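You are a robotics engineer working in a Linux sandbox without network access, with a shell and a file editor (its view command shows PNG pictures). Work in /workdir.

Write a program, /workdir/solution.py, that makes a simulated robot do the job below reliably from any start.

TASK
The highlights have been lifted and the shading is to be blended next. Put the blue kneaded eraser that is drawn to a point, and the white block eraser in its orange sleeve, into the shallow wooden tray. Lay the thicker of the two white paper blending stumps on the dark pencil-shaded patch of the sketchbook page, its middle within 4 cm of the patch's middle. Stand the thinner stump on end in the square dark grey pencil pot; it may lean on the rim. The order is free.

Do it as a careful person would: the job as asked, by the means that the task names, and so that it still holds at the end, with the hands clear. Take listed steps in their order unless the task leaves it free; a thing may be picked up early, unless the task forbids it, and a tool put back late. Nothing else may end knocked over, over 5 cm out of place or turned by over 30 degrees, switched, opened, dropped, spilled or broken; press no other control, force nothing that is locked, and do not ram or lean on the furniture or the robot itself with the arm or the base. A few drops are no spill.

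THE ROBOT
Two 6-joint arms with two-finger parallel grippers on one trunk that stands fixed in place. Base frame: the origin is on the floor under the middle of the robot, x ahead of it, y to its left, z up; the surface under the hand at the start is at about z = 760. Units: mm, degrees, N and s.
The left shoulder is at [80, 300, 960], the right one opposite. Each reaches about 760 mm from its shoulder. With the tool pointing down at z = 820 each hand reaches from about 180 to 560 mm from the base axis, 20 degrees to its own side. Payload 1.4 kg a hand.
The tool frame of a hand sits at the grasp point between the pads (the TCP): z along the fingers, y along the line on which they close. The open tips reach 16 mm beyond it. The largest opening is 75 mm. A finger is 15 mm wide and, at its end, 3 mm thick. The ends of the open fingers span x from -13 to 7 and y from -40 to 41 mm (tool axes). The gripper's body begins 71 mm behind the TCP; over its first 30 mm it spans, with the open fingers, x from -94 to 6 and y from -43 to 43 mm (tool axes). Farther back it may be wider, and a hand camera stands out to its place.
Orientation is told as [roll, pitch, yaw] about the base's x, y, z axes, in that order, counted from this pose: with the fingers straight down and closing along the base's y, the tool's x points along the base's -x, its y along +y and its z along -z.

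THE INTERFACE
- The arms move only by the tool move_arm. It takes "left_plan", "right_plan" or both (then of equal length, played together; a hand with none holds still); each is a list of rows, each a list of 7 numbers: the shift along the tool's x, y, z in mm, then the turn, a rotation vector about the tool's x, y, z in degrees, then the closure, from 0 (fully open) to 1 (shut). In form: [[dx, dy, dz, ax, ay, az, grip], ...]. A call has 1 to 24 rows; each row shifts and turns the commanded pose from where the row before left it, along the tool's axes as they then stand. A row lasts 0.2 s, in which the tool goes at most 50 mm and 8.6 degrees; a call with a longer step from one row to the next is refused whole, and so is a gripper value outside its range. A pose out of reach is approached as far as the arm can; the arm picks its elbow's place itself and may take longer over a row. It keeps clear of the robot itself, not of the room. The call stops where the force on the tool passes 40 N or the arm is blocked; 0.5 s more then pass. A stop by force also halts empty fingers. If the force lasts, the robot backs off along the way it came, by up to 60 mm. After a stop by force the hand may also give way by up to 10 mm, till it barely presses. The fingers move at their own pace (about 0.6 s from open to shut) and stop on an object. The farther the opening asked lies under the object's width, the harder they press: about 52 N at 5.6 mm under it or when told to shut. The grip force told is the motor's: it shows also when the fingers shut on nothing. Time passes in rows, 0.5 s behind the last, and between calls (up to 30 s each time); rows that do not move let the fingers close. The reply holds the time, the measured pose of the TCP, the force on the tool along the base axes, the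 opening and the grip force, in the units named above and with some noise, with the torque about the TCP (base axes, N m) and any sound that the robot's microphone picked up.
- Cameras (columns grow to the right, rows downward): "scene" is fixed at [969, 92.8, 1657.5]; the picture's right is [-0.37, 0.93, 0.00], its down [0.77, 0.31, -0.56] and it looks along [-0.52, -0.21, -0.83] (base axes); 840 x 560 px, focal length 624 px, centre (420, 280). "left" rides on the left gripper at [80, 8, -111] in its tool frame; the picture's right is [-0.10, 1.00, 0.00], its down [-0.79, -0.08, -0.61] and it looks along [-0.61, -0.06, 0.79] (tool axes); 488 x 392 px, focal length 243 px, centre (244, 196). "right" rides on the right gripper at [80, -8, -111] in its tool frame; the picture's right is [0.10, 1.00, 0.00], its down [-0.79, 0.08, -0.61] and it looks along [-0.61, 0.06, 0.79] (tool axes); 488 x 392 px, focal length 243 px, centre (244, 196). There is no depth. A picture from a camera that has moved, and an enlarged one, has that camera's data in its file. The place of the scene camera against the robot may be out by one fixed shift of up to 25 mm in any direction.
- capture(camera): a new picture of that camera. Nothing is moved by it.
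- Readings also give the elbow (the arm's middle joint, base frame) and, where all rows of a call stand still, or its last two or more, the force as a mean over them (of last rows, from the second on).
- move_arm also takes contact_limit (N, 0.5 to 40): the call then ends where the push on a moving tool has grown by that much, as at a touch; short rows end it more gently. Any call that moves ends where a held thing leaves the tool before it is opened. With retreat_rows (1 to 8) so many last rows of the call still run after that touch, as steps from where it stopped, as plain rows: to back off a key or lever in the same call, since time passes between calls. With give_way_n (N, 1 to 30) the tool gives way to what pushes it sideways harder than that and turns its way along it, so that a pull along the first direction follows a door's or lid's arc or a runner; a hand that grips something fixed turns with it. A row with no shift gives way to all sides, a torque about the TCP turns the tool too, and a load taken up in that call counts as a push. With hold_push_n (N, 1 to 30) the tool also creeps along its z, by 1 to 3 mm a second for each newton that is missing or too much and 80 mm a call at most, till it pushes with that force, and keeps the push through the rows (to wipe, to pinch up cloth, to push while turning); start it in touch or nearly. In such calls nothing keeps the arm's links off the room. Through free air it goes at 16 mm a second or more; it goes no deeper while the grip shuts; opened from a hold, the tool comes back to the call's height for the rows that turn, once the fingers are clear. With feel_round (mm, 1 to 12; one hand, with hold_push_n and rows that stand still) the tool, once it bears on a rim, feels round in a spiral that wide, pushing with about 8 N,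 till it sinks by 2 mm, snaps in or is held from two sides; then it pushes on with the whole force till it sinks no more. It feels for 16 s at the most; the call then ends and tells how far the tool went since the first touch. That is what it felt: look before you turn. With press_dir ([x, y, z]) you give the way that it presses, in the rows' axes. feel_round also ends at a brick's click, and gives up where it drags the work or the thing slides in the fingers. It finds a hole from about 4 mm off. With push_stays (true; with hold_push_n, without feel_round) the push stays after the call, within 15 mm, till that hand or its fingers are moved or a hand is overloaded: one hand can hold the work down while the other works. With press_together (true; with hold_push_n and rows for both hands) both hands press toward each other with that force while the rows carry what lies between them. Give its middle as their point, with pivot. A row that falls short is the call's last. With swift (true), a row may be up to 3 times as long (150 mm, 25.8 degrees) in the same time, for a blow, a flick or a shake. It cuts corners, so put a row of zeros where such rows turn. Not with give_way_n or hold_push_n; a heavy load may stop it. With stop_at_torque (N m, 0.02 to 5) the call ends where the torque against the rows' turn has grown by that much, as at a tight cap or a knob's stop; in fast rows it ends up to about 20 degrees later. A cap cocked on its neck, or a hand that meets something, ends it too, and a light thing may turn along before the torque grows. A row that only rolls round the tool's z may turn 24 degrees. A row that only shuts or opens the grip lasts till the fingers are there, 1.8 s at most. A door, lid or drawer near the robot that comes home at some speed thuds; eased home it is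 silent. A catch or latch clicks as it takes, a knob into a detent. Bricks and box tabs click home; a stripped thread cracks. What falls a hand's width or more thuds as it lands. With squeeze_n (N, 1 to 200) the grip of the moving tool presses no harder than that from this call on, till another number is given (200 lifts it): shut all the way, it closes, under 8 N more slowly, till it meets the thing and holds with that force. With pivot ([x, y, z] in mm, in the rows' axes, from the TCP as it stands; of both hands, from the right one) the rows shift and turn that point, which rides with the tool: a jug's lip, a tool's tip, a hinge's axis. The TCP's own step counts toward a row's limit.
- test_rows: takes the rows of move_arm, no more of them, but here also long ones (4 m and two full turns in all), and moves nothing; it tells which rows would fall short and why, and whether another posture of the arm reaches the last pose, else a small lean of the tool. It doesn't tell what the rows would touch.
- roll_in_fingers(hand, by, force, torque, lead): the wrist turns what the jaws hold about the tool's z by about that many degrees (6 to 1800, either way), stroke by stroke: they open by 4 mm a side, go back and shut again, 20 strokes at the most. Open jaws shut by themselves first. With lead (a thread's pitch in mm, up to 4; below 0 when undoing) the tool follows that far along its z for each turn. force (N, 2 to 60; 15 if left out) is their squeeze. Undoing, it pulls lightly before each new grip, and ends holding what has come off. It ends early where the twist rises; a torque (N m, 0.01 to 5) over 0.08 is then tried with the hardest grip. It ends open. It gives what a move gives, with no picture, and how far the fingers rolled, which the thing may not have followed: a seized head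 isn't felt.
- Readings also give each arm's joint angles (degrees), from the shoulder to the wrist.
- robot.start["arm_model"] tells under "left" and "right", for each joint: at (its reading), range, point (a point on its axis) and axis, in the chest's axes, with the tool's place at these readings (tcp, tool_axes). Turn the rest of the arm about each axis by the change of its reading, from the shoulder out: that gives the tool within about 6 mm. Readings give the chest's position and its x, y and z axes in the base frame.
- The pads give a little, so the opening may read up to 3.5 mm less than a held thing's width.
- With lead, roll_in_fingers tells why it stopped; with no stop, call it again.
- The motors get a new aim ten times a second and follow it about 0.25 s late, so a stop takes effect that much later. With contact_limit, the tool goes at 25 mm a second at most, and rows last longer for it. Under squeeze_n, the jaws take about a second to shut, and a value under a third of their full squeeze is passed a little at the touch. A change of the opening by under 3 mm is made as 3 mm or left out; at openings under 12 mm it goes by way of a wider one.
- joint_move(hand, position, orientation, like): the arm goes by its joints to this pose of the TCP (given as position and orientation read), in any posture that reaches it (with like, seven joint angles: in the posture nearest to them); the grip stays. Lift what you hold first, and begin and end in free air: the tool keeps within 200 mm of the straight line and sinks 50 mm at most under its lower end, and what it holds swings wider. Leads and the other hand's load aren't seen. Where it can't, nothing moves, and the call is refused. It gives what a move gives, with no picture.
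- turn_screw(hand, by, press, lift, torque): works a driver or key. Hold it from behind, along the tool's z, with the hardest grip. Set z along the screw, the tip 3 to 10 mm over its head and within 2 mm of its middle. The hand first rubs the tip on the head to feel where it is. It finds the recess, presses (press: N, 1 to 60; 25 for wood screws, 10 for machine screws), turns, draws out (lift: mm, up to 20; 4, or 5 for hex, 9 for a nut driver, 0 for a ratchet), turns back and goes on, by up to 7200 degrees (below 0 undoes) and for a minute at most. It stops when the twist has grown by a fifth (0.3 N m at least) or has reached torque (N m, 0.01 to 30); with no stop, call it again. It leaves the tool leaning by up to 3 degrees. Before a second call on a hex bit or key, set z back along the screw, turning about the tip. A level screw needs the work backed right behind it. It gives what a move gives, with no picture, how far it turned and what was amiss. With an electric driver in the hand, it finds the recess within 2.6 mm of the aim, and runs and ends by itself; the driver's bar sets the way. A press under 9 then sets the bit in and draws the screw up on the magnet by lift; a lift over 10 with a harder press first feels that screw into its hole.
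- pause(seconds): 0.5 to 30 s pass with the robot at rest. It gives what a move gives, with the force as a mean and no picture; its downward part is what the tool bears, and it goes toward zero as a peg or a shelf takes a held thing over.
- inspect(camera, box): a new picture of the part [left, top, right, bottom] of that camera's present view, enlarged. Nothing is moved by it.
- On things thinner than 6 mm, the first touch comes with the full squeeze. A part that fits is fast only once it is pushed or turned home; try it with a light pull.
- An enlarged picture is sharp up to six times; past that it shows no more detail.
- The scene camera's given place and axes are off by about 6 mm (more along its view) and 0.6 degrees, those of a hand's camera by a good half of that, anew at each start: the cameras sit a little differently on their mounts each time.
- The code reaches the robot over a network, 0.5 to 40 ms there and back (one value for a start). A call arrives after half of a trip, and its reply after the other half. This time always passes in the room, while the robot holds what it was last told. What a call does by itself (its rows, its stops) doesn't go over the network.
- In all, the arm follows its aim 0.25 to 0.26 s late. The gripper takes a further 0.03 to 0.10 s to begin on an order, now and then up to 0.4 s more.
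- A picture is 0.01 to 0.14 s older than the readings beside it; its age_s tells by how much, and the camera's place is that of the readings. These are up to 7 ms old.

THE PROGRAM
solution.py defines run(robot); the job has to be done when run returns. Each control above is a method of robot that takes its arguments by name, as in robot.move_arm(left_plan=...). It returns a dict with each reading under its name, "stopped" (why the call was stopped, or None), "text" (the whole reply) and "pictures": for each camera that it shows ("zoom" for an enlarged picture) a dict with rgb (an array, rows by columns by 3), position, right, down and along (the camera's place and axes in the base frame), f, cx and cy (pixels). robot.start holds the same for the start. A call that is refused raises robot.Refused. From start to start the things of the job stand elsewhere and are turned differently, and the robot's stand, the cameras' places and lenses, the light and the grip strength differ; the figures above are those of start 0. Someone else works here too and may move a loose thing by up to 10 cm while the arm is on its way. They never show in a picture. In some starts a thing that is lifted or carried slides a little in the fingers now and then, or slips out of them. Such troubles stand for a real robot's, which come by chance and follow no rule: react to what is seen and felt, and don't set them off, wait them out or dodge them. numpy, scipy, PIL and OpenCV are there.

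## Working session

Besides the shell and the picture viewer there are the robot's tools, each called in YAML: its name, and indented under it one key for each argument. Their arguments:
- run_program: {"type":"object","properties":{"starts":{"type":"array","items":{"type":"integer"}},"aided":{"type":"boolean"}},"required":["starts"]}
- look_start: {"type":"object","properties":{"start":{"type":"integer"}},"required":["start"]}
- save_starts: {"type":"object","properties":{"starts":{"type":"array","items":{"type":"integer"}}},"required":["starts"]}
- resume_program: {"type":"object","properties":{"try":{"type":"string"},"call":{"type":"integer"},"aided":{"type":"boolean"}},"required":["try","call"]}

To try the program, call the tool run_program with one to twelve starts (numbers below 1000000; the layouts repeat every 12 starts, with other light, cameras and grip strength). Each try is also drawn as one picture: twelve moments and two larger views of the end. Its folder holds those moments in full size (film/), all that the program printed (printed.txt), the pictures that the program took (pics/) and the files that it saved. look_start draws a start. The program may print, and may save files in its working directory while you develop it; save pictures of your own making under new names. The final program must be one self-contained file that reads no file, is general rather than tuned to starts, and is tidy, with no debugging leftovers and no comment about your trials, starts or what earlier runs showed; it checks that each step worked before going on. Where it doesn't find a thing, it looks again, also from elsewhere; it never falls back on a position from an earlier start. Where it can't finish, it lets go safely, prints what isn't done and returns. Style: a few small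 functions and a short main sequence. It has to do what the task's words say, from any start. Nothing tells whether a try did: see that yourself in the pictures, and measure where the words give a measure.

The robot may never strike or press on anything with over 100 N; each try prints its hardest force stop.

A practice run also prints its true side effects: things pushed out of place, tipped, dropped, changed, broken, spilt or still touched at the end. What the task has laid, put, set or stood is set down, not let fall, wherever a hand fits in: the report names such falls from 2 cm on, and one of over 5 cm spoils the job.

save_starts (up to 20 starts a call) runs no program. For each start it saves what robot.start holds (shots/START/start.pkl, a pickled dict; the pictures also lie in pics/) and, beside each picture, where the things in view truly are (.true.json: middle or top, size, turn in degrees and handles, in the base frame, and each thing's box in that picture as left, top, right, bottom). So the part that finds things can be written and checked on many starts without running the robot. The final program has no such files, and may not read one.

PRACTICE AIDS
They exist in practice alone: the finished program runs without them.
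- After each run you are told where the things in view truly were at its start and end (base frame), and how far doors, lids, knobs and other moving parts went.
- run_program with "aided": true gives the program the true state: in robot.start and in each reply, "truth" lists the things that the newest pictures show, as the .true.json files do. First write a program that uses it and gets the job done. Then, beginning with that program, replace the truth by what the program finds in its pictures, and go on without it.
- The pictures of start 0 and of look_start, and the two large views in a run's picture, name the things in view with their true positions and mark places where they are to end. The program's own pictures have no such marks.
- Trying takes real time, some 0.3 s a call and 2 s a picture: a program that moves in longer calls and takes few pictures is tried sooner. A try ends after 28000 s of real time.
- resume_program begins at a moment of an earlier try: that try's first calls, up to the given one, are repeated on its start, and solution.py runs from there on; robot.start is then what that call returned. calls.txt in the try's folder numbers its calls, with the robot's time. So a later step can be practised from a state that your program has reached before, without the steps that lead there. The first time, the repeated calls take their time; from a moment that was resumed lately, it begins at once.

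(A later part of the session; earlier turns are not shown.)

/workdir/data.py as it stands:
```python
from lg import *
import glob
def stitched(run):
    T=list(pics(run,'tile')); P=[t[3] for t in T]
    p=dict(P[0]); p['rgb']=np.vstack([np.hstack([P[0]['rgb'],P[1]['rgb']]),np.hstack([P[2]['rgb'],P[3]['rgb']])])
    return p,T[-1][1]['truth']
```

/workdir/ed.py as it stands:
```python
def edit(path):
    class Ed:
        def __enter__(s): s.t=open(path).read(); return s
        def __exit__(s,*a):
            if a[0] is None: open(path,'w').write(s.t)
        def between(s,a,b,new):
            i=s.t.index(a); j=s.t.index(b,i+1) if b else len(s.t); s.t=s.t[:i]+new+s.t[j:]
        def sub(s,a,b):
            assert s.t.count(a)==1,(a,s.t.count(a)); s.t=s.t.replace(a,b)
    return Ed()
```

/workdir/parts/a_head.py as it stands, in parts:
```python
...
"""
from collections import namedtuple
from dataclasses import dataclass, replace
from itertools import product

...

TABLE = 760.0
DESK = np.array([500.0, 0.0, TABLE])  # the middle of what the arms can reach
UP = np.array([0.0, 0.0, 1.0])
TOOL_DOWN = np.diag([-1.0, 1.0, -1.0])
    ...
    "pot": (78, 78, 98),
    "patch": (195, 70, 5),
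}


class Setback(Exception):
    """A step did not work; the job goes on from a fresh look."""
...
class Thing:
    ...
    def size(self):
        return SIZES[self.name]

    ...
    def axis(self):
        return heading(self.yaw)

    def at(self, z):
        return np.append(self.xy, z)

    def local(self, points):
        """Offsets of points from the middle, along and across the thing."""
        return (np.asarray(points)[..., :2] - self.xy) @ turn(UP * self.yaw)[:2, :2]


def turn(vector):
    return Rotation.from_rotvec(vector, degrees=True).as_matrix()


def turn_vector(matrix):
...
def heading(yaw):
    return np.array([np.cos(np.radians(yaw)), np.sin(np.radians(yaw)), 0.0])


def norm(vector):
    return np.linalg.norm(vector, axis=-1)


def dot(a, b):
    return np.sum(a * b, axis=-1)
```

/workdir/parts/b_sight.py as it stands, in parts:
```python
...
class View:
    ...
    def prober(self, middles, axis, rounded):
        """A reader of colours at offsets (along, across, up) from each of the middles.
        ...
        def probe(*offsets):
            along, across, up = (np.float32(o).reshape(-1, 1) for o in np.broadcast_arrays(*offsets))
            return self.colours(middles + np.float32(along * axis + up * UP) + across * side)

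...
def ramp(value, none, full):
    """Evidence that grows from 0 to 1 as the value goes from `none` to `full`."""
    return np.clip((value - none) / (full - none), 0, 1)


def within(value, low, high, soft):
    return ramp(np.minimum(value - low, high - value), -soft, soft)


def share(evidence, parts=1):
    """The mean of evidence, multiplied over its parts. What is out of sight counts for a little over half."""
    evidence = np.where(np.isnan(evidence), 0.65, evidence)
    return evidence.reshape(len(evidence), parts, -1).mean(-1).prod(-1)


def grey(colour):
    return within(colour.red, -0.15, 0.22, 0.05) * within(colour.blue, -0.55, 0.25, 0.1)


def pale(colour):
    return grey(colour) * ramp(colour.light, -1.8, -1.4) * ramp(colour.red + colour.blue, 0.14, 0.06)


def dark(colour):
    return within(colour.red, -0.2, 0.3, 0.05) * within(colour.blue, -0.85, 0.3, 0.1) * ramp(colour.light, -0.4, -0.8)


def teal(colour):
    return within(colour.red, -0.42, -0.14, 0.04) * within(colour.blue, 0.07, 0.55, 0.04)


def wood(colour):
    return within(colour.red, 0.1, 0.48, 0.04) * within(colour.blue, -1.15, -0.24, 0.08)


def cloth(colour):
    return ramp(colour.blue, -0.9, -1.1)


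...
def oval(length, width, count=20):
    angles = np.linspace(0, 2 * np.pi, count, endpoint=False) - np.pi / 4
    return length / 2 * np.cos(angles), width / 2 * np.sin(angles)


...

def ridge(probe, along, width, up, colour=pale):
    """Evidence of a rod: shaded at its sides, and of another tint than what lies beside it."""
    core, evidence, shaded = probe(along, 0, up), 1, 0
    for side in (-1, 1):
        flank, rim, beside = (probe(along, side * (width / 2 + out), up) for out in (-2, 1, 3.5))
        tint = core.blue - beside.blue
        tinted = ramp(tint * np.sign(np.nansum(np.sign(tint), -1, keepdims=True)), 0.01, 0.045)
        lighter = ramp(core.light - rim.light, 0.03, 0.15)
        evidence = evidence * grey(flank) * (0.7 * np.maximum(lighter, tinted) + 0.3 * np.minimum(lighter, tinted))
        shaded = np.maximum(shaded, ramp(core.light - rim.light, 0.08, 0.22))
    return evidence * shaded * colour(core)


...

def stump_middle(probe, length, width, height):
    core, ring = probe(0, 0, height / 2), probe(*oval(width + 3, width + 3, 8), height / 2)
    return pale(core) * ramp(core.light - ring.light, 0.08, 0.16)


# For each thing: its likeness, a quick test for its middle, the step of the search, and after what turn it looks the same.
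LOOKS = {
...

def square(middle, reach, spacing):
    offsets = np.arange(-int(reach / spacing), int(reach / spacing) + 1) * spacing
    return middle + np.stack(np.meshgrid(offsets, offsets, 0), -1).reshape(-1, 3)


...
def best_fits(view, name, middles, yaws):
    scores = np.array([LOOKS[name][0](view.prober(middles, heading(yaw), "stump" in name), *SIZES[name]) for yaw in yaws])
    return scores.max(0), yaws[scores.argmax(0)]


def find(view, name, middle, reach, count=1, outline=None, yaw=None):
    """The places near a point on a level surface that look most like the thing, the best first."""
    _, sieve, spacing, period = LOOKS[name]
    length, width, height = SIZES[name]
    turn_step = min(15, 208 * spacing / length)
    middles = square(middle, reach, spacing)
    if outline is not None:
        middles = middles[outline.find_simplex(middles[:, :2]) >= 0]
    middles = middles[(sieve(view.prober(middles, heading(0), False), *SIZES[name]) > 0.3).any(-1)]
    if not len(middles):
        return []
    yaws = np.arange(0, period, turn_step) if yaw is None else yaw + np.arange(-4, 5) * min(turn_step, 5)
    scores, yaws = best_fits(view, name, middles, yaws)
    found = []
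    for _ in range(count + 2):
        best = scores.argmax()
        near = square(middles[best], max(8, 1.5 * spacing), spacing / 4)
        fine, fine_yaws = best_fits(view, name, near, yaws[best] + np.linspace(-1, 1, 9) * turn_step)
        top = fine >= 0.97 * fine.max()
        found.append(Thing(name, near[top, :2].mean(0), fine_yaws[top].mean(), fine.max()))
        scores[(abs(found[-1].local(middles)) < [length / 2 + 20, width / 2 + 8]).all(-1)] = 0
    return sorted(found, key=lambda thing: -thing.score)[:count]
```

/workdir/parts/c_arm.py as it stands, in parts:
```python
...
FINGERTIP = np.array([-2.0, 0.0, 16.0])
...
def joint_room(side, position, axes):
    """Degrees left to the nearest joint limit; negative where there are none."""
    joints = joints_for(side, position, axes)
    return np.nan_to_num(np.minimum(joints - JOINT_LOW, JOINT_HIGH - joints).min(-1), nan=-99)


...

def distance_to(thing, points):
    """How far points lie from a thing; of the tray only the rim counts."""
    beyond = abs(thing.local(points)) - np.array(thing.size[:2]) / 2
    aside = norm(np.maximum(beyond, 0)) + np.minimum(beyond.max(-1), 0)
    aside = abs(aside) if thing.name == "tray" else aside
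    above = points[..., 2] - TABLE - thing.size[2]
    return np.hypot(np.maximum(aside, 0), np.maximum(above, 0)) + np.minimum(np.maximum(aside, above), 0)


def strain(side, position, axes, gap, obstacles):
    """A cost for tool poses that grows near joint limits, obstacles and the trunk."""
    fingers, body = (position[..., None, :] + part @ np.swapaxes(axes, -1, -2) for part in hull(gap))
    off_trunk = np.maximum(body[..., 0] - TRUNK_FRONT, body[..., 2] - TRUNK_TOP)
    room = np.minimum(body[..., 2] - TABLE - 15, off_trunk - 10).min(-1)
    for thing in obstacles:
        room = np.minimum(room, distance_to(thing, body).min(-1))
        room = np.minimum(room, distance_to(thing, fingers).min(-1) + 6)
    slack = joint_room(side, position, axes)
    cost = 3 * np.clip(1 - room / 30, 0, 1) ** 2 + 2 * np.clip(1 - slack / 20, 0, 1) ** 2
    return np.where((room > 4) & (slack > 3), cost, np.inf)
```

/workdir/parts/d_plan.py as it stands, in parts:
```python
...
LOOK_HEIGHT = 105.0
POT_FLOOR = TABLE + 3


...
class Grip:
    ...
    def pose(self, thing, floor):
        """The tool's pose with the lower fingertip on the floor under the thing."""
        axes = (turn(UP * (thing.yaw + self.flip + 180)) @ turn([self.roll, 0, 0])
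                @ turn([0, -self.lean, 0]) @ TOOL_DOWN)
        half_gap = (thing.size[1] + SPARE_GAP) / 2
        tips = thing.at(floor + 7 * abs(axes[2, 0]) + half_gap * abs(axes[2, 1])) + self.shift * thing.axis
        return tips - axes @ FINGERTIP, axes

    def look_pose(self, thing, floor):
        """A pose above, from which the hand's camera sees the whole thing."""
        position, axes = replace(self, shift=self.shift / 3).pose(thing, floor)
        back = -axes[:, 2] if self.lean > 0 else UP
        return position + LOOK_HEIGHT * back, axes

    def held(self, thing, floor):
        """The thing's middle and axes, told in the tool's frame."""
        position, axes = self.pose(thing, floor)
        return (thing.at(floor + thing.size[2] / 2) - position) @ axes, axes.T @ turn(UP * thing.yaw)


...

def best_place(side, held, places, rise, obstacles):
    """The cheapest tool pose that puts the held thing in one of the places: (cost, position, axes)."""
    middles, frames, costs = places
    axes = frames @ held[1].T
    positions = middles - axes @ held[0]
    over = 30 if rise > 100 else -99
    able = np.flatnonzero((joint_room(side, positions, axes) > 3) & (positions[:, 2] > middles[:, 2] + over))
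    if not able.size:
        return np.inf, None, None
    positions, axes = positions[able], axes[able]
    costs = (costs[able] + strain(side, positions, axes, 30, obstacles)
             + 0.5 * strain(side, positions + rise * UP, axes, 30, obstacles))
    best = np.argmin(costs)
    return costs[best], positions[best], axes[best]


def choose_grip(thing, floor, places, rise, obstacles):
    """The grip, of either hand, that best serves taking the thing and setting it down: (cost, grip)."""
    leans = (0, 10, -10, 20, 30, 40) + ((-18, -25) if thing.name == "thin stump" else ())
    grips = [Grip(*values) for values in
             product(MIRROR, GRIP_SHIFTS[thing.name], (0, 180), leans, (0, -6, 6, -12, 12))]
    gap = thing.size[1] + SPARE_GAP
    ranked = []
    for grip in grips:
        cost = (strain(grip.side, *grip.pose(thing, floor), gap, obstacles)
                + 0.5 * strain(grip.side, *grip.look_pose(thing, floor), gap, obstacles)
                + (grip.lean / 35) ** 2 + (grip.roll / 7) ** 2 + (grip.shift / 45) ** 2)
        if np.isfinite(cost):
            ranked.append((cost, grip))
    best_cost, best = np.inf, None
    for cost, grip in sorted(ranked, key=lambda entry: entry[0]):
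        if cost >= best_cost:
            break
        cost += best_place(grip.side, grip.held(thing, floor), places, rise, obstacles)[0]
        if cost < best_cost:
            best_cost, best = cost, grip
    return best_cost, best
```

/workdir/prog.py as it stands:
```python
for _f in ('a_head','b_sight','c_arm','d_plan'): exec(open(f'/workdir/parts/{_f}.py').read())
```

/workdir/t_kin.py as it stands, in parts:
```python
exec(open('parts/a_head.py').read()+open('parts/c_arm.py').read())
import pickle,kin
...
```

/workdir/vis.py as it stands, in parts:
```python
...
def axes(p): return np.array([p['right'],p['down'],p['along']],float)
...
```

View /workdir/v/z.png

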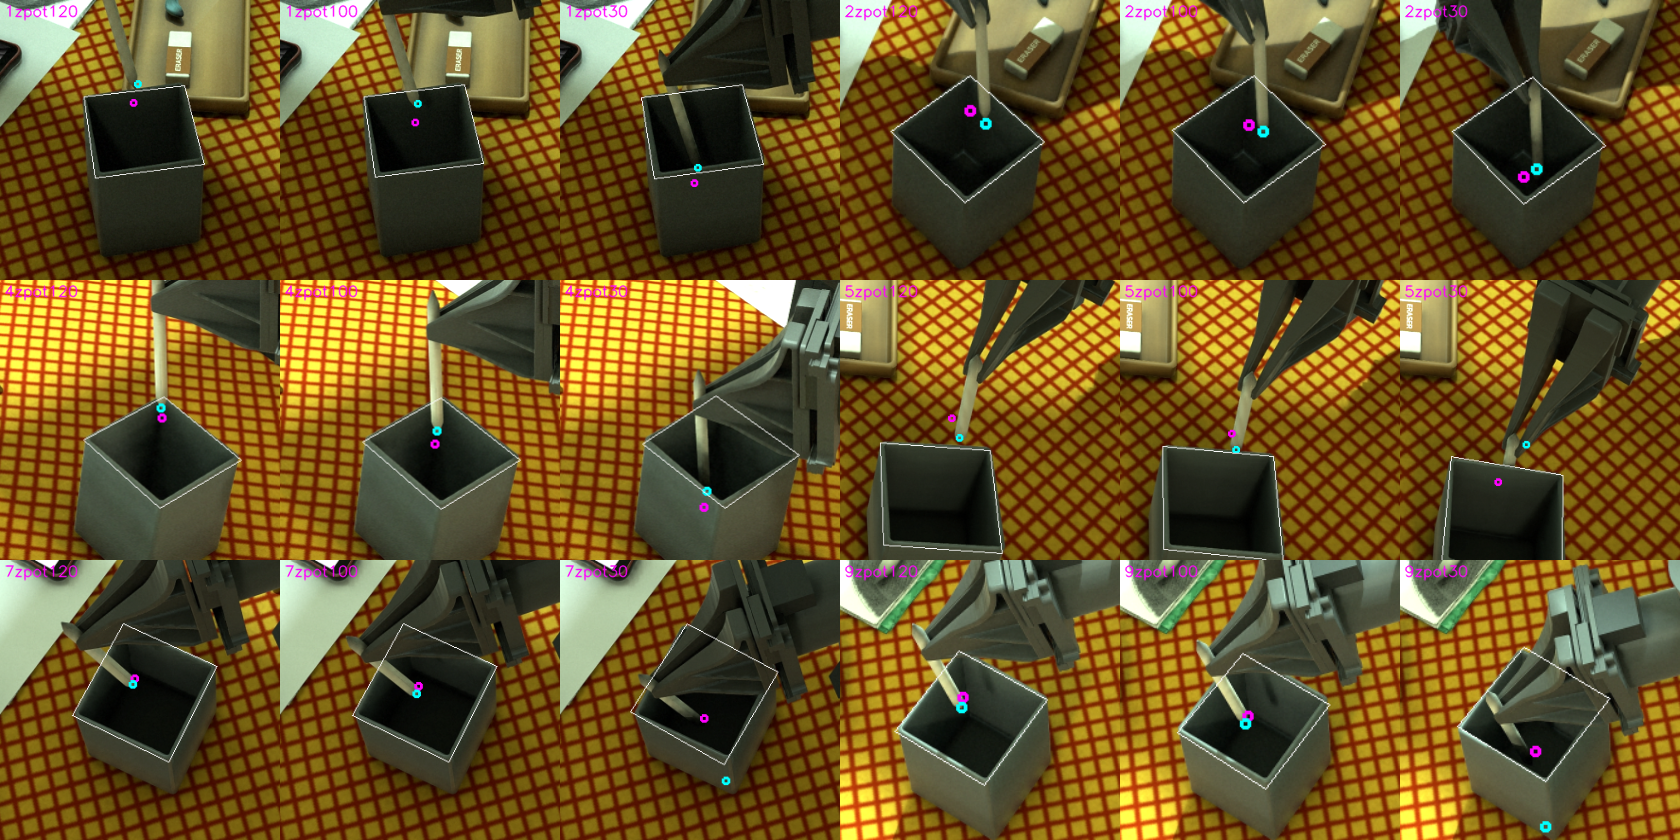

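```bash
cd /workdir && cp -r parts parts_old && python - <<'E'
from ed import edit
with edit('parts/a_head.py') as e:
    e.sub('''TABLE = 760.0
''','''TABLE = 760.0
FLOOR = TABLE + 3  # between the cloth and the page or the tray's bottom
''')
    e.sub('''    "patch": (195, 70, 5),
}
''','''    "patch": (195, 70, 5),
    "headphones": (190, 190, 85),
}
GOALS = {"kneaded eraser": "tray", "block eraser": "tray", "thick stump": "patch", "thin stump": "pot"}
''')
    e.sub('''from collections import namedtuple
''','''from collections import namedtuple
from contextlib import suppress
''')
    e.sub('''        return (np.asarray(points)[..., :2] - self.xy) @ turn(UP * self.yaw)[:2, :2]
''','''        return (np.asarray(points)[..., :2] - self.xy) @ turn(UP * self.yaw)[:2, :2]

    def corners(self, bottom, top):
        half = np.array(self.size[:2]) / 2
        return np.array([self.at(z) + turn(UP * self.yaw) @ [*half * signs, 0]
                         for z in (bottom, top) for signs in product((-1, 1), repeat=2)])
''')
with edit('parts/b_sight.py') as e:
    e.sub('''def ridge(probe, along, width, up, colour=pale):
    """Evidence of a rod: shaded''','''def ridge(probe, along, width, up):
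    """Evidence of a pale rod: shaded''')
    e.sub("shaded * colour(core)","shaded * pale(core)")
    e.sub('''def cloth(colour):''','''def lime(colour):
    return ramp(colour.red, 0, -0.1) * ramp(colour.blue, -0.5, -0.8)


def cloth(colour):''')
    e.sub('''def stump_middle(''','''def headphones_likeness(probe, length, width, height):
    along, across = np.meshgrid(*[np.linspace(-55, 55, 9)] * 2)
    return ramp(np.nan_to_num(lime(probe(along, across, height / 2))).mean(-1), 0, 0.3)


def cream_rod(probe, along):
    """Evidence of the thin stump in the air, where the cloth's glow tints it."""
    core = probe(along, 0, 0)
    evidence = within(core.red, 0.03, 0.26, 0.04) * within(core.blue, -0.55, 0, 0.05)
    for side in (-1, 1):
        flank, beside = probe(along, 2 * side, 0), probe(along, 7 * side, 0)
        contrast = np.maximum((core.light - beside.light) / 3, abs(core.blue - beside.blue))
        evidence = evidence * ramp(core.light - flank.light, 0.5, 0.25) * ramp(contrast, 0.04, 0.12)
    return evidence


def foot_likeness(probe):
    shaft = np.linspace(8, 74, 12)
    return (share(cream_rod(probe, shaft), 3) * share(ramp(probe(shaft, 0, 0).light, -2.4, -0.6))
            * (0.2 + 0.8 * share(1 - cream_rod(probe, [0, -4, -8, -12]))))


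def stump_middle(''')
    e.between('# For each thing: its likeness','def square(','''# For each thing: its likeness, the least score that counts, a quick test for its middle,
# the step of the search, and the turn after which it looks the same.
Look = namedtuple("Look", "likeness least sieve spacing period")
LOOKS = {
    "kneaded eraser": Look(kneaded_likeness, 0.6, lambda probe, *size: teal(probe(0, 0, 8)), 3, 360),
    "block eraser": Look(block_likeness, 0.55, lambda probe, *size: pale(probe(*oval(36, 36), 13)), 3.5, 360),
    "thick stump": Look(stump_likeness, 0.45, stump_middle, 3, 180),
    "thin stump": Look(stump_likeness, 0.5, stump_middle, 2.5, 180),
    "tray": Look(tray_likeness, 0.53, lambda probe, *size: wood(probe(*oval(80, 80), 4)), 10, 180),
    "pot": Look(pot_likeness, 0.45, lambda probe, *size: dark(probe(0, 0, 50)), 6, 90),
    "patch": Look(patch_likeness, 0.42, lambda probe, *size: grey(probe(*oval(50, 50), 5)), 9, 360),
    "headphones": Look(headphones_likeness, 0.4, lambda probe, *size: lime(probe(*oval(70, 70), 40)), 16, 1),
}


''')
    e.sub("LOOKS[name][0](view","LOOKS[name].likeness(view")
    e.sub("_, sieve, spacing, period = LOOKS[name]","_, _, sieve, spacing, period = LOOKS[name]")
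    e.t+='''def sight(view, thing, floor, reach, lenience=1.0, yaw=None):
    """The thing as a view shows it near where it is thought to be, or None."""
    for seen in find(view, thing.name, thing.at(floor), reach, yaw=yaw):
        period = LOOKS[thing.name].period
        if seen.score > LOOKS[thing.name].least * lenience:
            return replace(seen, yaw=thing.yaw + (seen.yaw - thing.yaw + period / 2) % period - period / 2)
    return None


def foot_error(view, foot, axis):
    """How far, across the line of sight, a held stump's lower end is from where it is reckoned to be."""
    line = (foot - view.origin) / norm(foot - view.origin)
    feet = square(foot, 60, 2)
    scores = np.max([foot_likeness(view.prober(feet, turn(line * tilt) @ axis, True)) for tilt in range(-28, 29, 4)], 0)
    scores = scores * (1 - 0.5 * (norm(feet - foot) / 70) ** 2)
    if scores.max() < 0.3:
        return None
    error = feet[(scores > 0.9 * scores.max()) & (norm(feet - feet[scores.argmax()]) < 15)].mean(0) - foot
    return error - dot(error, line) * line


def pot_is_filled(view, pot):
    """Whether a piece of a stump shows in the pot's mouth."""
    spots = square(pot.at(TABLE + pot.size[2]), 50, 1.5)
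    spots = spots[abs(pot.local(spots)).max(-1) < pot.size[0] / 2 - 9]

    def piece(probe):
        core = probe([-4, 0, 4], 0, 0)
        sides = [probe([-4, 0, 4], across, 0) for across in (-8, 8)]
        return share(grey(core) * ramp(core.light - np.maximum(sides[0].light, sides[1].light), 0.3, 0.6))

    return max(piece(view.prober(spots, heading(yaw), True)).max() for yaw in range(0, 180, 15)) > 0.8


'''
with edit('parts/c_arm.py') as e:
    e.sub('''def distance_to(''','''def silhouette(gap):
    """The corners, in tool axes, of what the hand hides from its own camera: two fingers and the body."""
    finger = ((5, 16, 2), (-9, 16, 2), (5, -30, 13), (-60, -33, 8), (5, -52, 24), (-90, -52, 24))
    fingers = [[(x, side * (gap / 2 + out), z) for x, z, thickness in finger for out in (0, thickness)] for side in (-1, 1)]
    return [np.array(part) for part in (*fingers, list(product((-94, 6), (-50, 50), (-55, -100))))]


def distance_to(''')
    e.sub('''def strain(''','''def crowding(room):
    """A cost for the room, in mm, that is left to the nearest obstacle."""
    return 3 * np.clip(1 - room / 30, 0, 1) ** 2


def strain(''')
    e.sub("cost = 3 * np.clip(1 - room / 30, 0, 1) ** 2 + 2","cost = crowding(room) + 2")
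with edit('parts/d_plan.py') as e:
    e.sub('''POT_FLOOR = TABLE + 3
''','''CARRY_HEIGHT = 50.0
POT_APPROACH = 150.0  # the stump's foot starts this far above the pot's floor
''')
    e.between('    def held(self','def best_place','''

def held_at(position, axes, thing, floor):
    """A lying thing's middle and axes, told in the frame of the tool that grips it."""
    return (thing.at(floor + thing.size[2] / 2) - position) @ axes, axes.T @ turn(UP * thing.yaw)


def lying_places(thing, spots, obstacles):
    """Middles, axes and costs for a thing that lies at one of the spots (xy, yaw, cost)."""
    xy, yaws, costs = map(np.array, zip(*spots))
    middles = np.column_stack([xy, np.full(len(xy), FLOOR + thing.size[2] / 2)])
    frames = turn(np.outer(yaws, UP))
    points = middles[:, None] + np.linspace(-0.5, 0.5, 7)[:, None] * thing.size[0] * frames[:, None, :, 0]
    return middles, frames, costs + sum(crowding(distance_to(other, points).min(-1)) for other in obstacles)


def goal_places(thing, goal, obstacles):
    """Places on the patch's middle or in either half of the tray, best along it."""
    alongs, askew = ((0,), 2.0) if goal.name == "patch" else ((-38, 38), 0.3)
    return lying_places(thing, [(goal.xy + along * goal.axis[:2], goal.yaw + spin, askew * np.sin(np.radians(spin)) ** 2)
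                                for along, spin in product(alongs, range(0, 360, 15))], obstacles)


def standing_places(thing, pot, eye):
    """Places for a stump on either end in the pot, leaning a little, and not seen end on by the scene camera."""
    line = (eye - pot.at(TABLE + 100)) / norm(eye - pot.at(TABLE + 100))
    places = []
    for way, (tilt, cost) in product(range(0, 360, 45), ((9, 0.0), (16, 0.8))):
        lean = turn(heading(pot.yaw + way + 90) * tilt)
        cost += 1.5 * ramp(norm(np.cross(line, lean @ UP)), 0.4, 0.1)
        foot = pot.at(FLOOR + 4) + 3 * heading(pot.yaw + way)
        places += [(foot + lean @ UP * thing.size[0] / 2, lean @ turn(UP * spin) @ turn([0, end, 0]), cost)
                   for end, spin in product((90, -90), range(0, 360, 15))]
    return tuple(map(np.array, zip(*places)))


''')
    e.sub('''    over = 30 if rise > 100 else -99
    able = np.flatnonzero((joint_room(side, positions, axes) > 3) & (positions[:, 2] > middles[:, 2] + over))
''','''    able = np.flatnonzero(joint_room(side, positions, axes) > 3)
''')
    e.sub("def choose_grip(thing, floor, places","def choose_grip(thing, places")
    e.sub("*grip.pose(thing, floor), gap","*grip.pose(thing, FLOOR), gap")
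    e.sub("*grip.look_pose(thing, floor), gap","*grip.look_pose(thing), gap")
    e.sub("def look_pose(self, thing, floor):","def look_pose(self, thing):")
    e.sub("shift=self.shift / 3).pose(thing, floor)","shift=self.shift / 3).pose(thing, FLOOR)")
    e.sub("grip.held(thing, floor), places","held_at(*grip.pose(thing, FLOOR), thing, FLOOR), places")
    e.sub("tips - axes @ FINGERTIP, axes\n","tips - axes @ FINGERTIP, axes\n")
    e.t=e.t.replace("back, axes\n\n\n\ndef held_at","back, axes\n\n\ndef held_at")
E
cat t_plan.py; cat truth.py
```

```text
exec(''.join(open(f'parts/{n}.py').read() for n in ('a_head','c_arm','d_plan')))
from truth import truth
import time
NAMES={'kneaded eraser':'pointed kneaded eraser','block eraser':'white block eraser','thick stump':'thick blending stump','thin stump':'thin blending stump','tray':'wooden tool tray','pot':'pencil pot'}
def things(T):
    W={k:Thing(k,np.array(T[v]['centre'][:2]),T[v].get('yaw',0)) for k,v in NAMES.items()}
    b=T['sketchbook']['yaw']; W['kneaded eraser'].yaw=b+27
    W['patch']=Thing('patch',W['kneaded eraser'].xy+(turn(UP*(b-179))@[-6,-3,0])[:2],b+90)
    return W
if __name__=='__main__':
  for s in range(12):
    W=things(truth(s)); print(s)
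    for n,g in (('kneaded eraser','tray'),('block eraser','tray'),('thick stump','patch'),('thin stump','pot')):
        t0=time.time()
        th=W[n]; obs=[v for k,v in W.items() if k not in (n,'patch') and not (k=='kneaded eraser' and n=='thick stump')]
        if g=='pot': pl=standing_places(th,W[g]); rise=125
        elif g=='tray': pl=lying_places(th,W[g],[(-42,0,0),(42,0,0)]); rise=45
        else: pl=lying_places(th,W[g],[(0,0,0)]); rise=45
        tot,gr=choose_grip(th,760,pl,rise,obs)
        if gr is None: print('  none'); continue
        c,p,R=best_place(gr.side,gr.held(th,760),pl,rise,obs)
        ax=R@gr.held(th,760)[1][:,0]
        print('  ',n[:5],'%.1f'%tot,*vars(gr).values(),'pick %.1f'%strain(gr.side,*gr.pose(th,760),th.size[1]+24,obs),joints_for(gr.side,*gr.pose(th,760)).round(),'place %.1f'%c,joints_for(gr.side,p,R).round(),'%.1fs'%(time.time()-t0))
import json,pickle,sys
def truth(s):
    T={}
    for c in ('left','right','scene'):
        try: d=json.load(open(f'shots/{s}/pics/000_{c}.true.json'))
        except FileNotFoundError: continue
        for t in d['things']: T[t['name']]=t
    return T
if __name__=='__main__':
  for s in map(int,sys.argv[1:]):
    T=truth(s); st=pickle.load(open(f'shots/{s}/start.pkl','rb'))
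    o=f'{s:3d} '
    for n,a in (('pointed kneaded eraser','kn'),('wooden tool tray','tray'),('white block eraser','blk'),('thick blending stump','thick'),('thin blending stump','thin'),('pencil pot','pot'),('sketchbook','book'),('mobile phone','ph')):
        t=T.get(n)
        o+=f"{a}:"+(','.join(str(int(x)) for x in t['centre'])+(f"/{int(t['yaw'])}" if 'yaw' in t else '') if t else '-')+' '
    p=st['pictures']['scene']
    print(o); print('     cam',p['position'],p['f'],'L',st['left_position'],'R',st['right_position'],st['chest position'], [ (n,T[n]['size']) for n in ('wooden tool tray','white block eraser','thick blending stump','thin blending stump','pencil pot') if n in T] if s<3 else '')
```

```bash
cd /workdir && python t_hand.py 'hover|near' | grep -E 'thin|thick'
```

```text
5_start0 thick 0.74(-17,-0.6,-2) 0.61(-4,0.8,-2) 0.70(-5,0.4,-3)
5_start0 thin  1.00(1,5.8,1) 1.00(6,2.3,2) 0.98(9,2.3,2) 0.99(2,7.7,0) 0.78(3,4.5,0) 0.82(5,2.9,0)
5_start3 thick 0.59(2,-0.0,-1) 0.71(1,-0.1,-0) 0.74(4,-0.8,0)
5_start3 thin  1.00(-2,-8.3,0) 0.86(-2,-3.4,1)[0.5] 0.82(1,-2.1,1)[0.5]
5_start4 thick 0.93(-27,-8.7,2) 0.64(-3,-1.6,3) 0.44(-22,-21.0,11)
8_start1 thick 0.65(-18,-0.4,0) 0.65(-8,0.2,0) 0.67(-12,0.8,0)
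8_start1 thin  0.93(-4,0.7,1) 0.78(1,3.0,1) 0.82(2,2.9,1)
8_start2 thick 0.67(-11,-3.0,-1) 0.63(-10,0.8,-1) 0.60(-5,1.5,-1)
8_start2 thin  0.85(25,-21.3,3) 0.81(10,-16.3,-1) 0.72(49,-17.0,-1)
8_start4 thick 0.92(-26,-7.5,2) 0.58(-47,-6.1,2) 0.50(-17,-21.9,10)
8_start4 thin  0.99(-13,4.0,-1) 0.86(-14,6.3,-1) 0.86(-13,7.2,-1)
8_start5 thick 0.51(-11,-2.3,-1) 0.83(-8,-1.5,-1) 0.74(-5,-0.8,-1)
8_start5 thin  0.97(2,-9.1,-0)[0.5] 0.82(2,-5.4,-1)[0.6] 0.82(3,-4.9,-1)[0.6]
8_start7 thick 0.60(3,0.2,1) 0.54(1,-0.0,1) 0.52(4,1.0,1)
8_start7 thin  0.98(3,0.6,3) 0.92(3,1.1,3) 1.00(4,-0.7,3) 0.93(4,1.7,3) 0.74(7,3.2,3) 0.78(4,1.1,3)
8_start9 thick 0.61(-4,4.4,-3) 0.70(-2,5.7,-3) 0.70(2,5.9,-2)
8_start9 thin  0.99(-10,-2.2,1) 0.90(-12,1.2,1) 0.80(-14,2.5,1)
```

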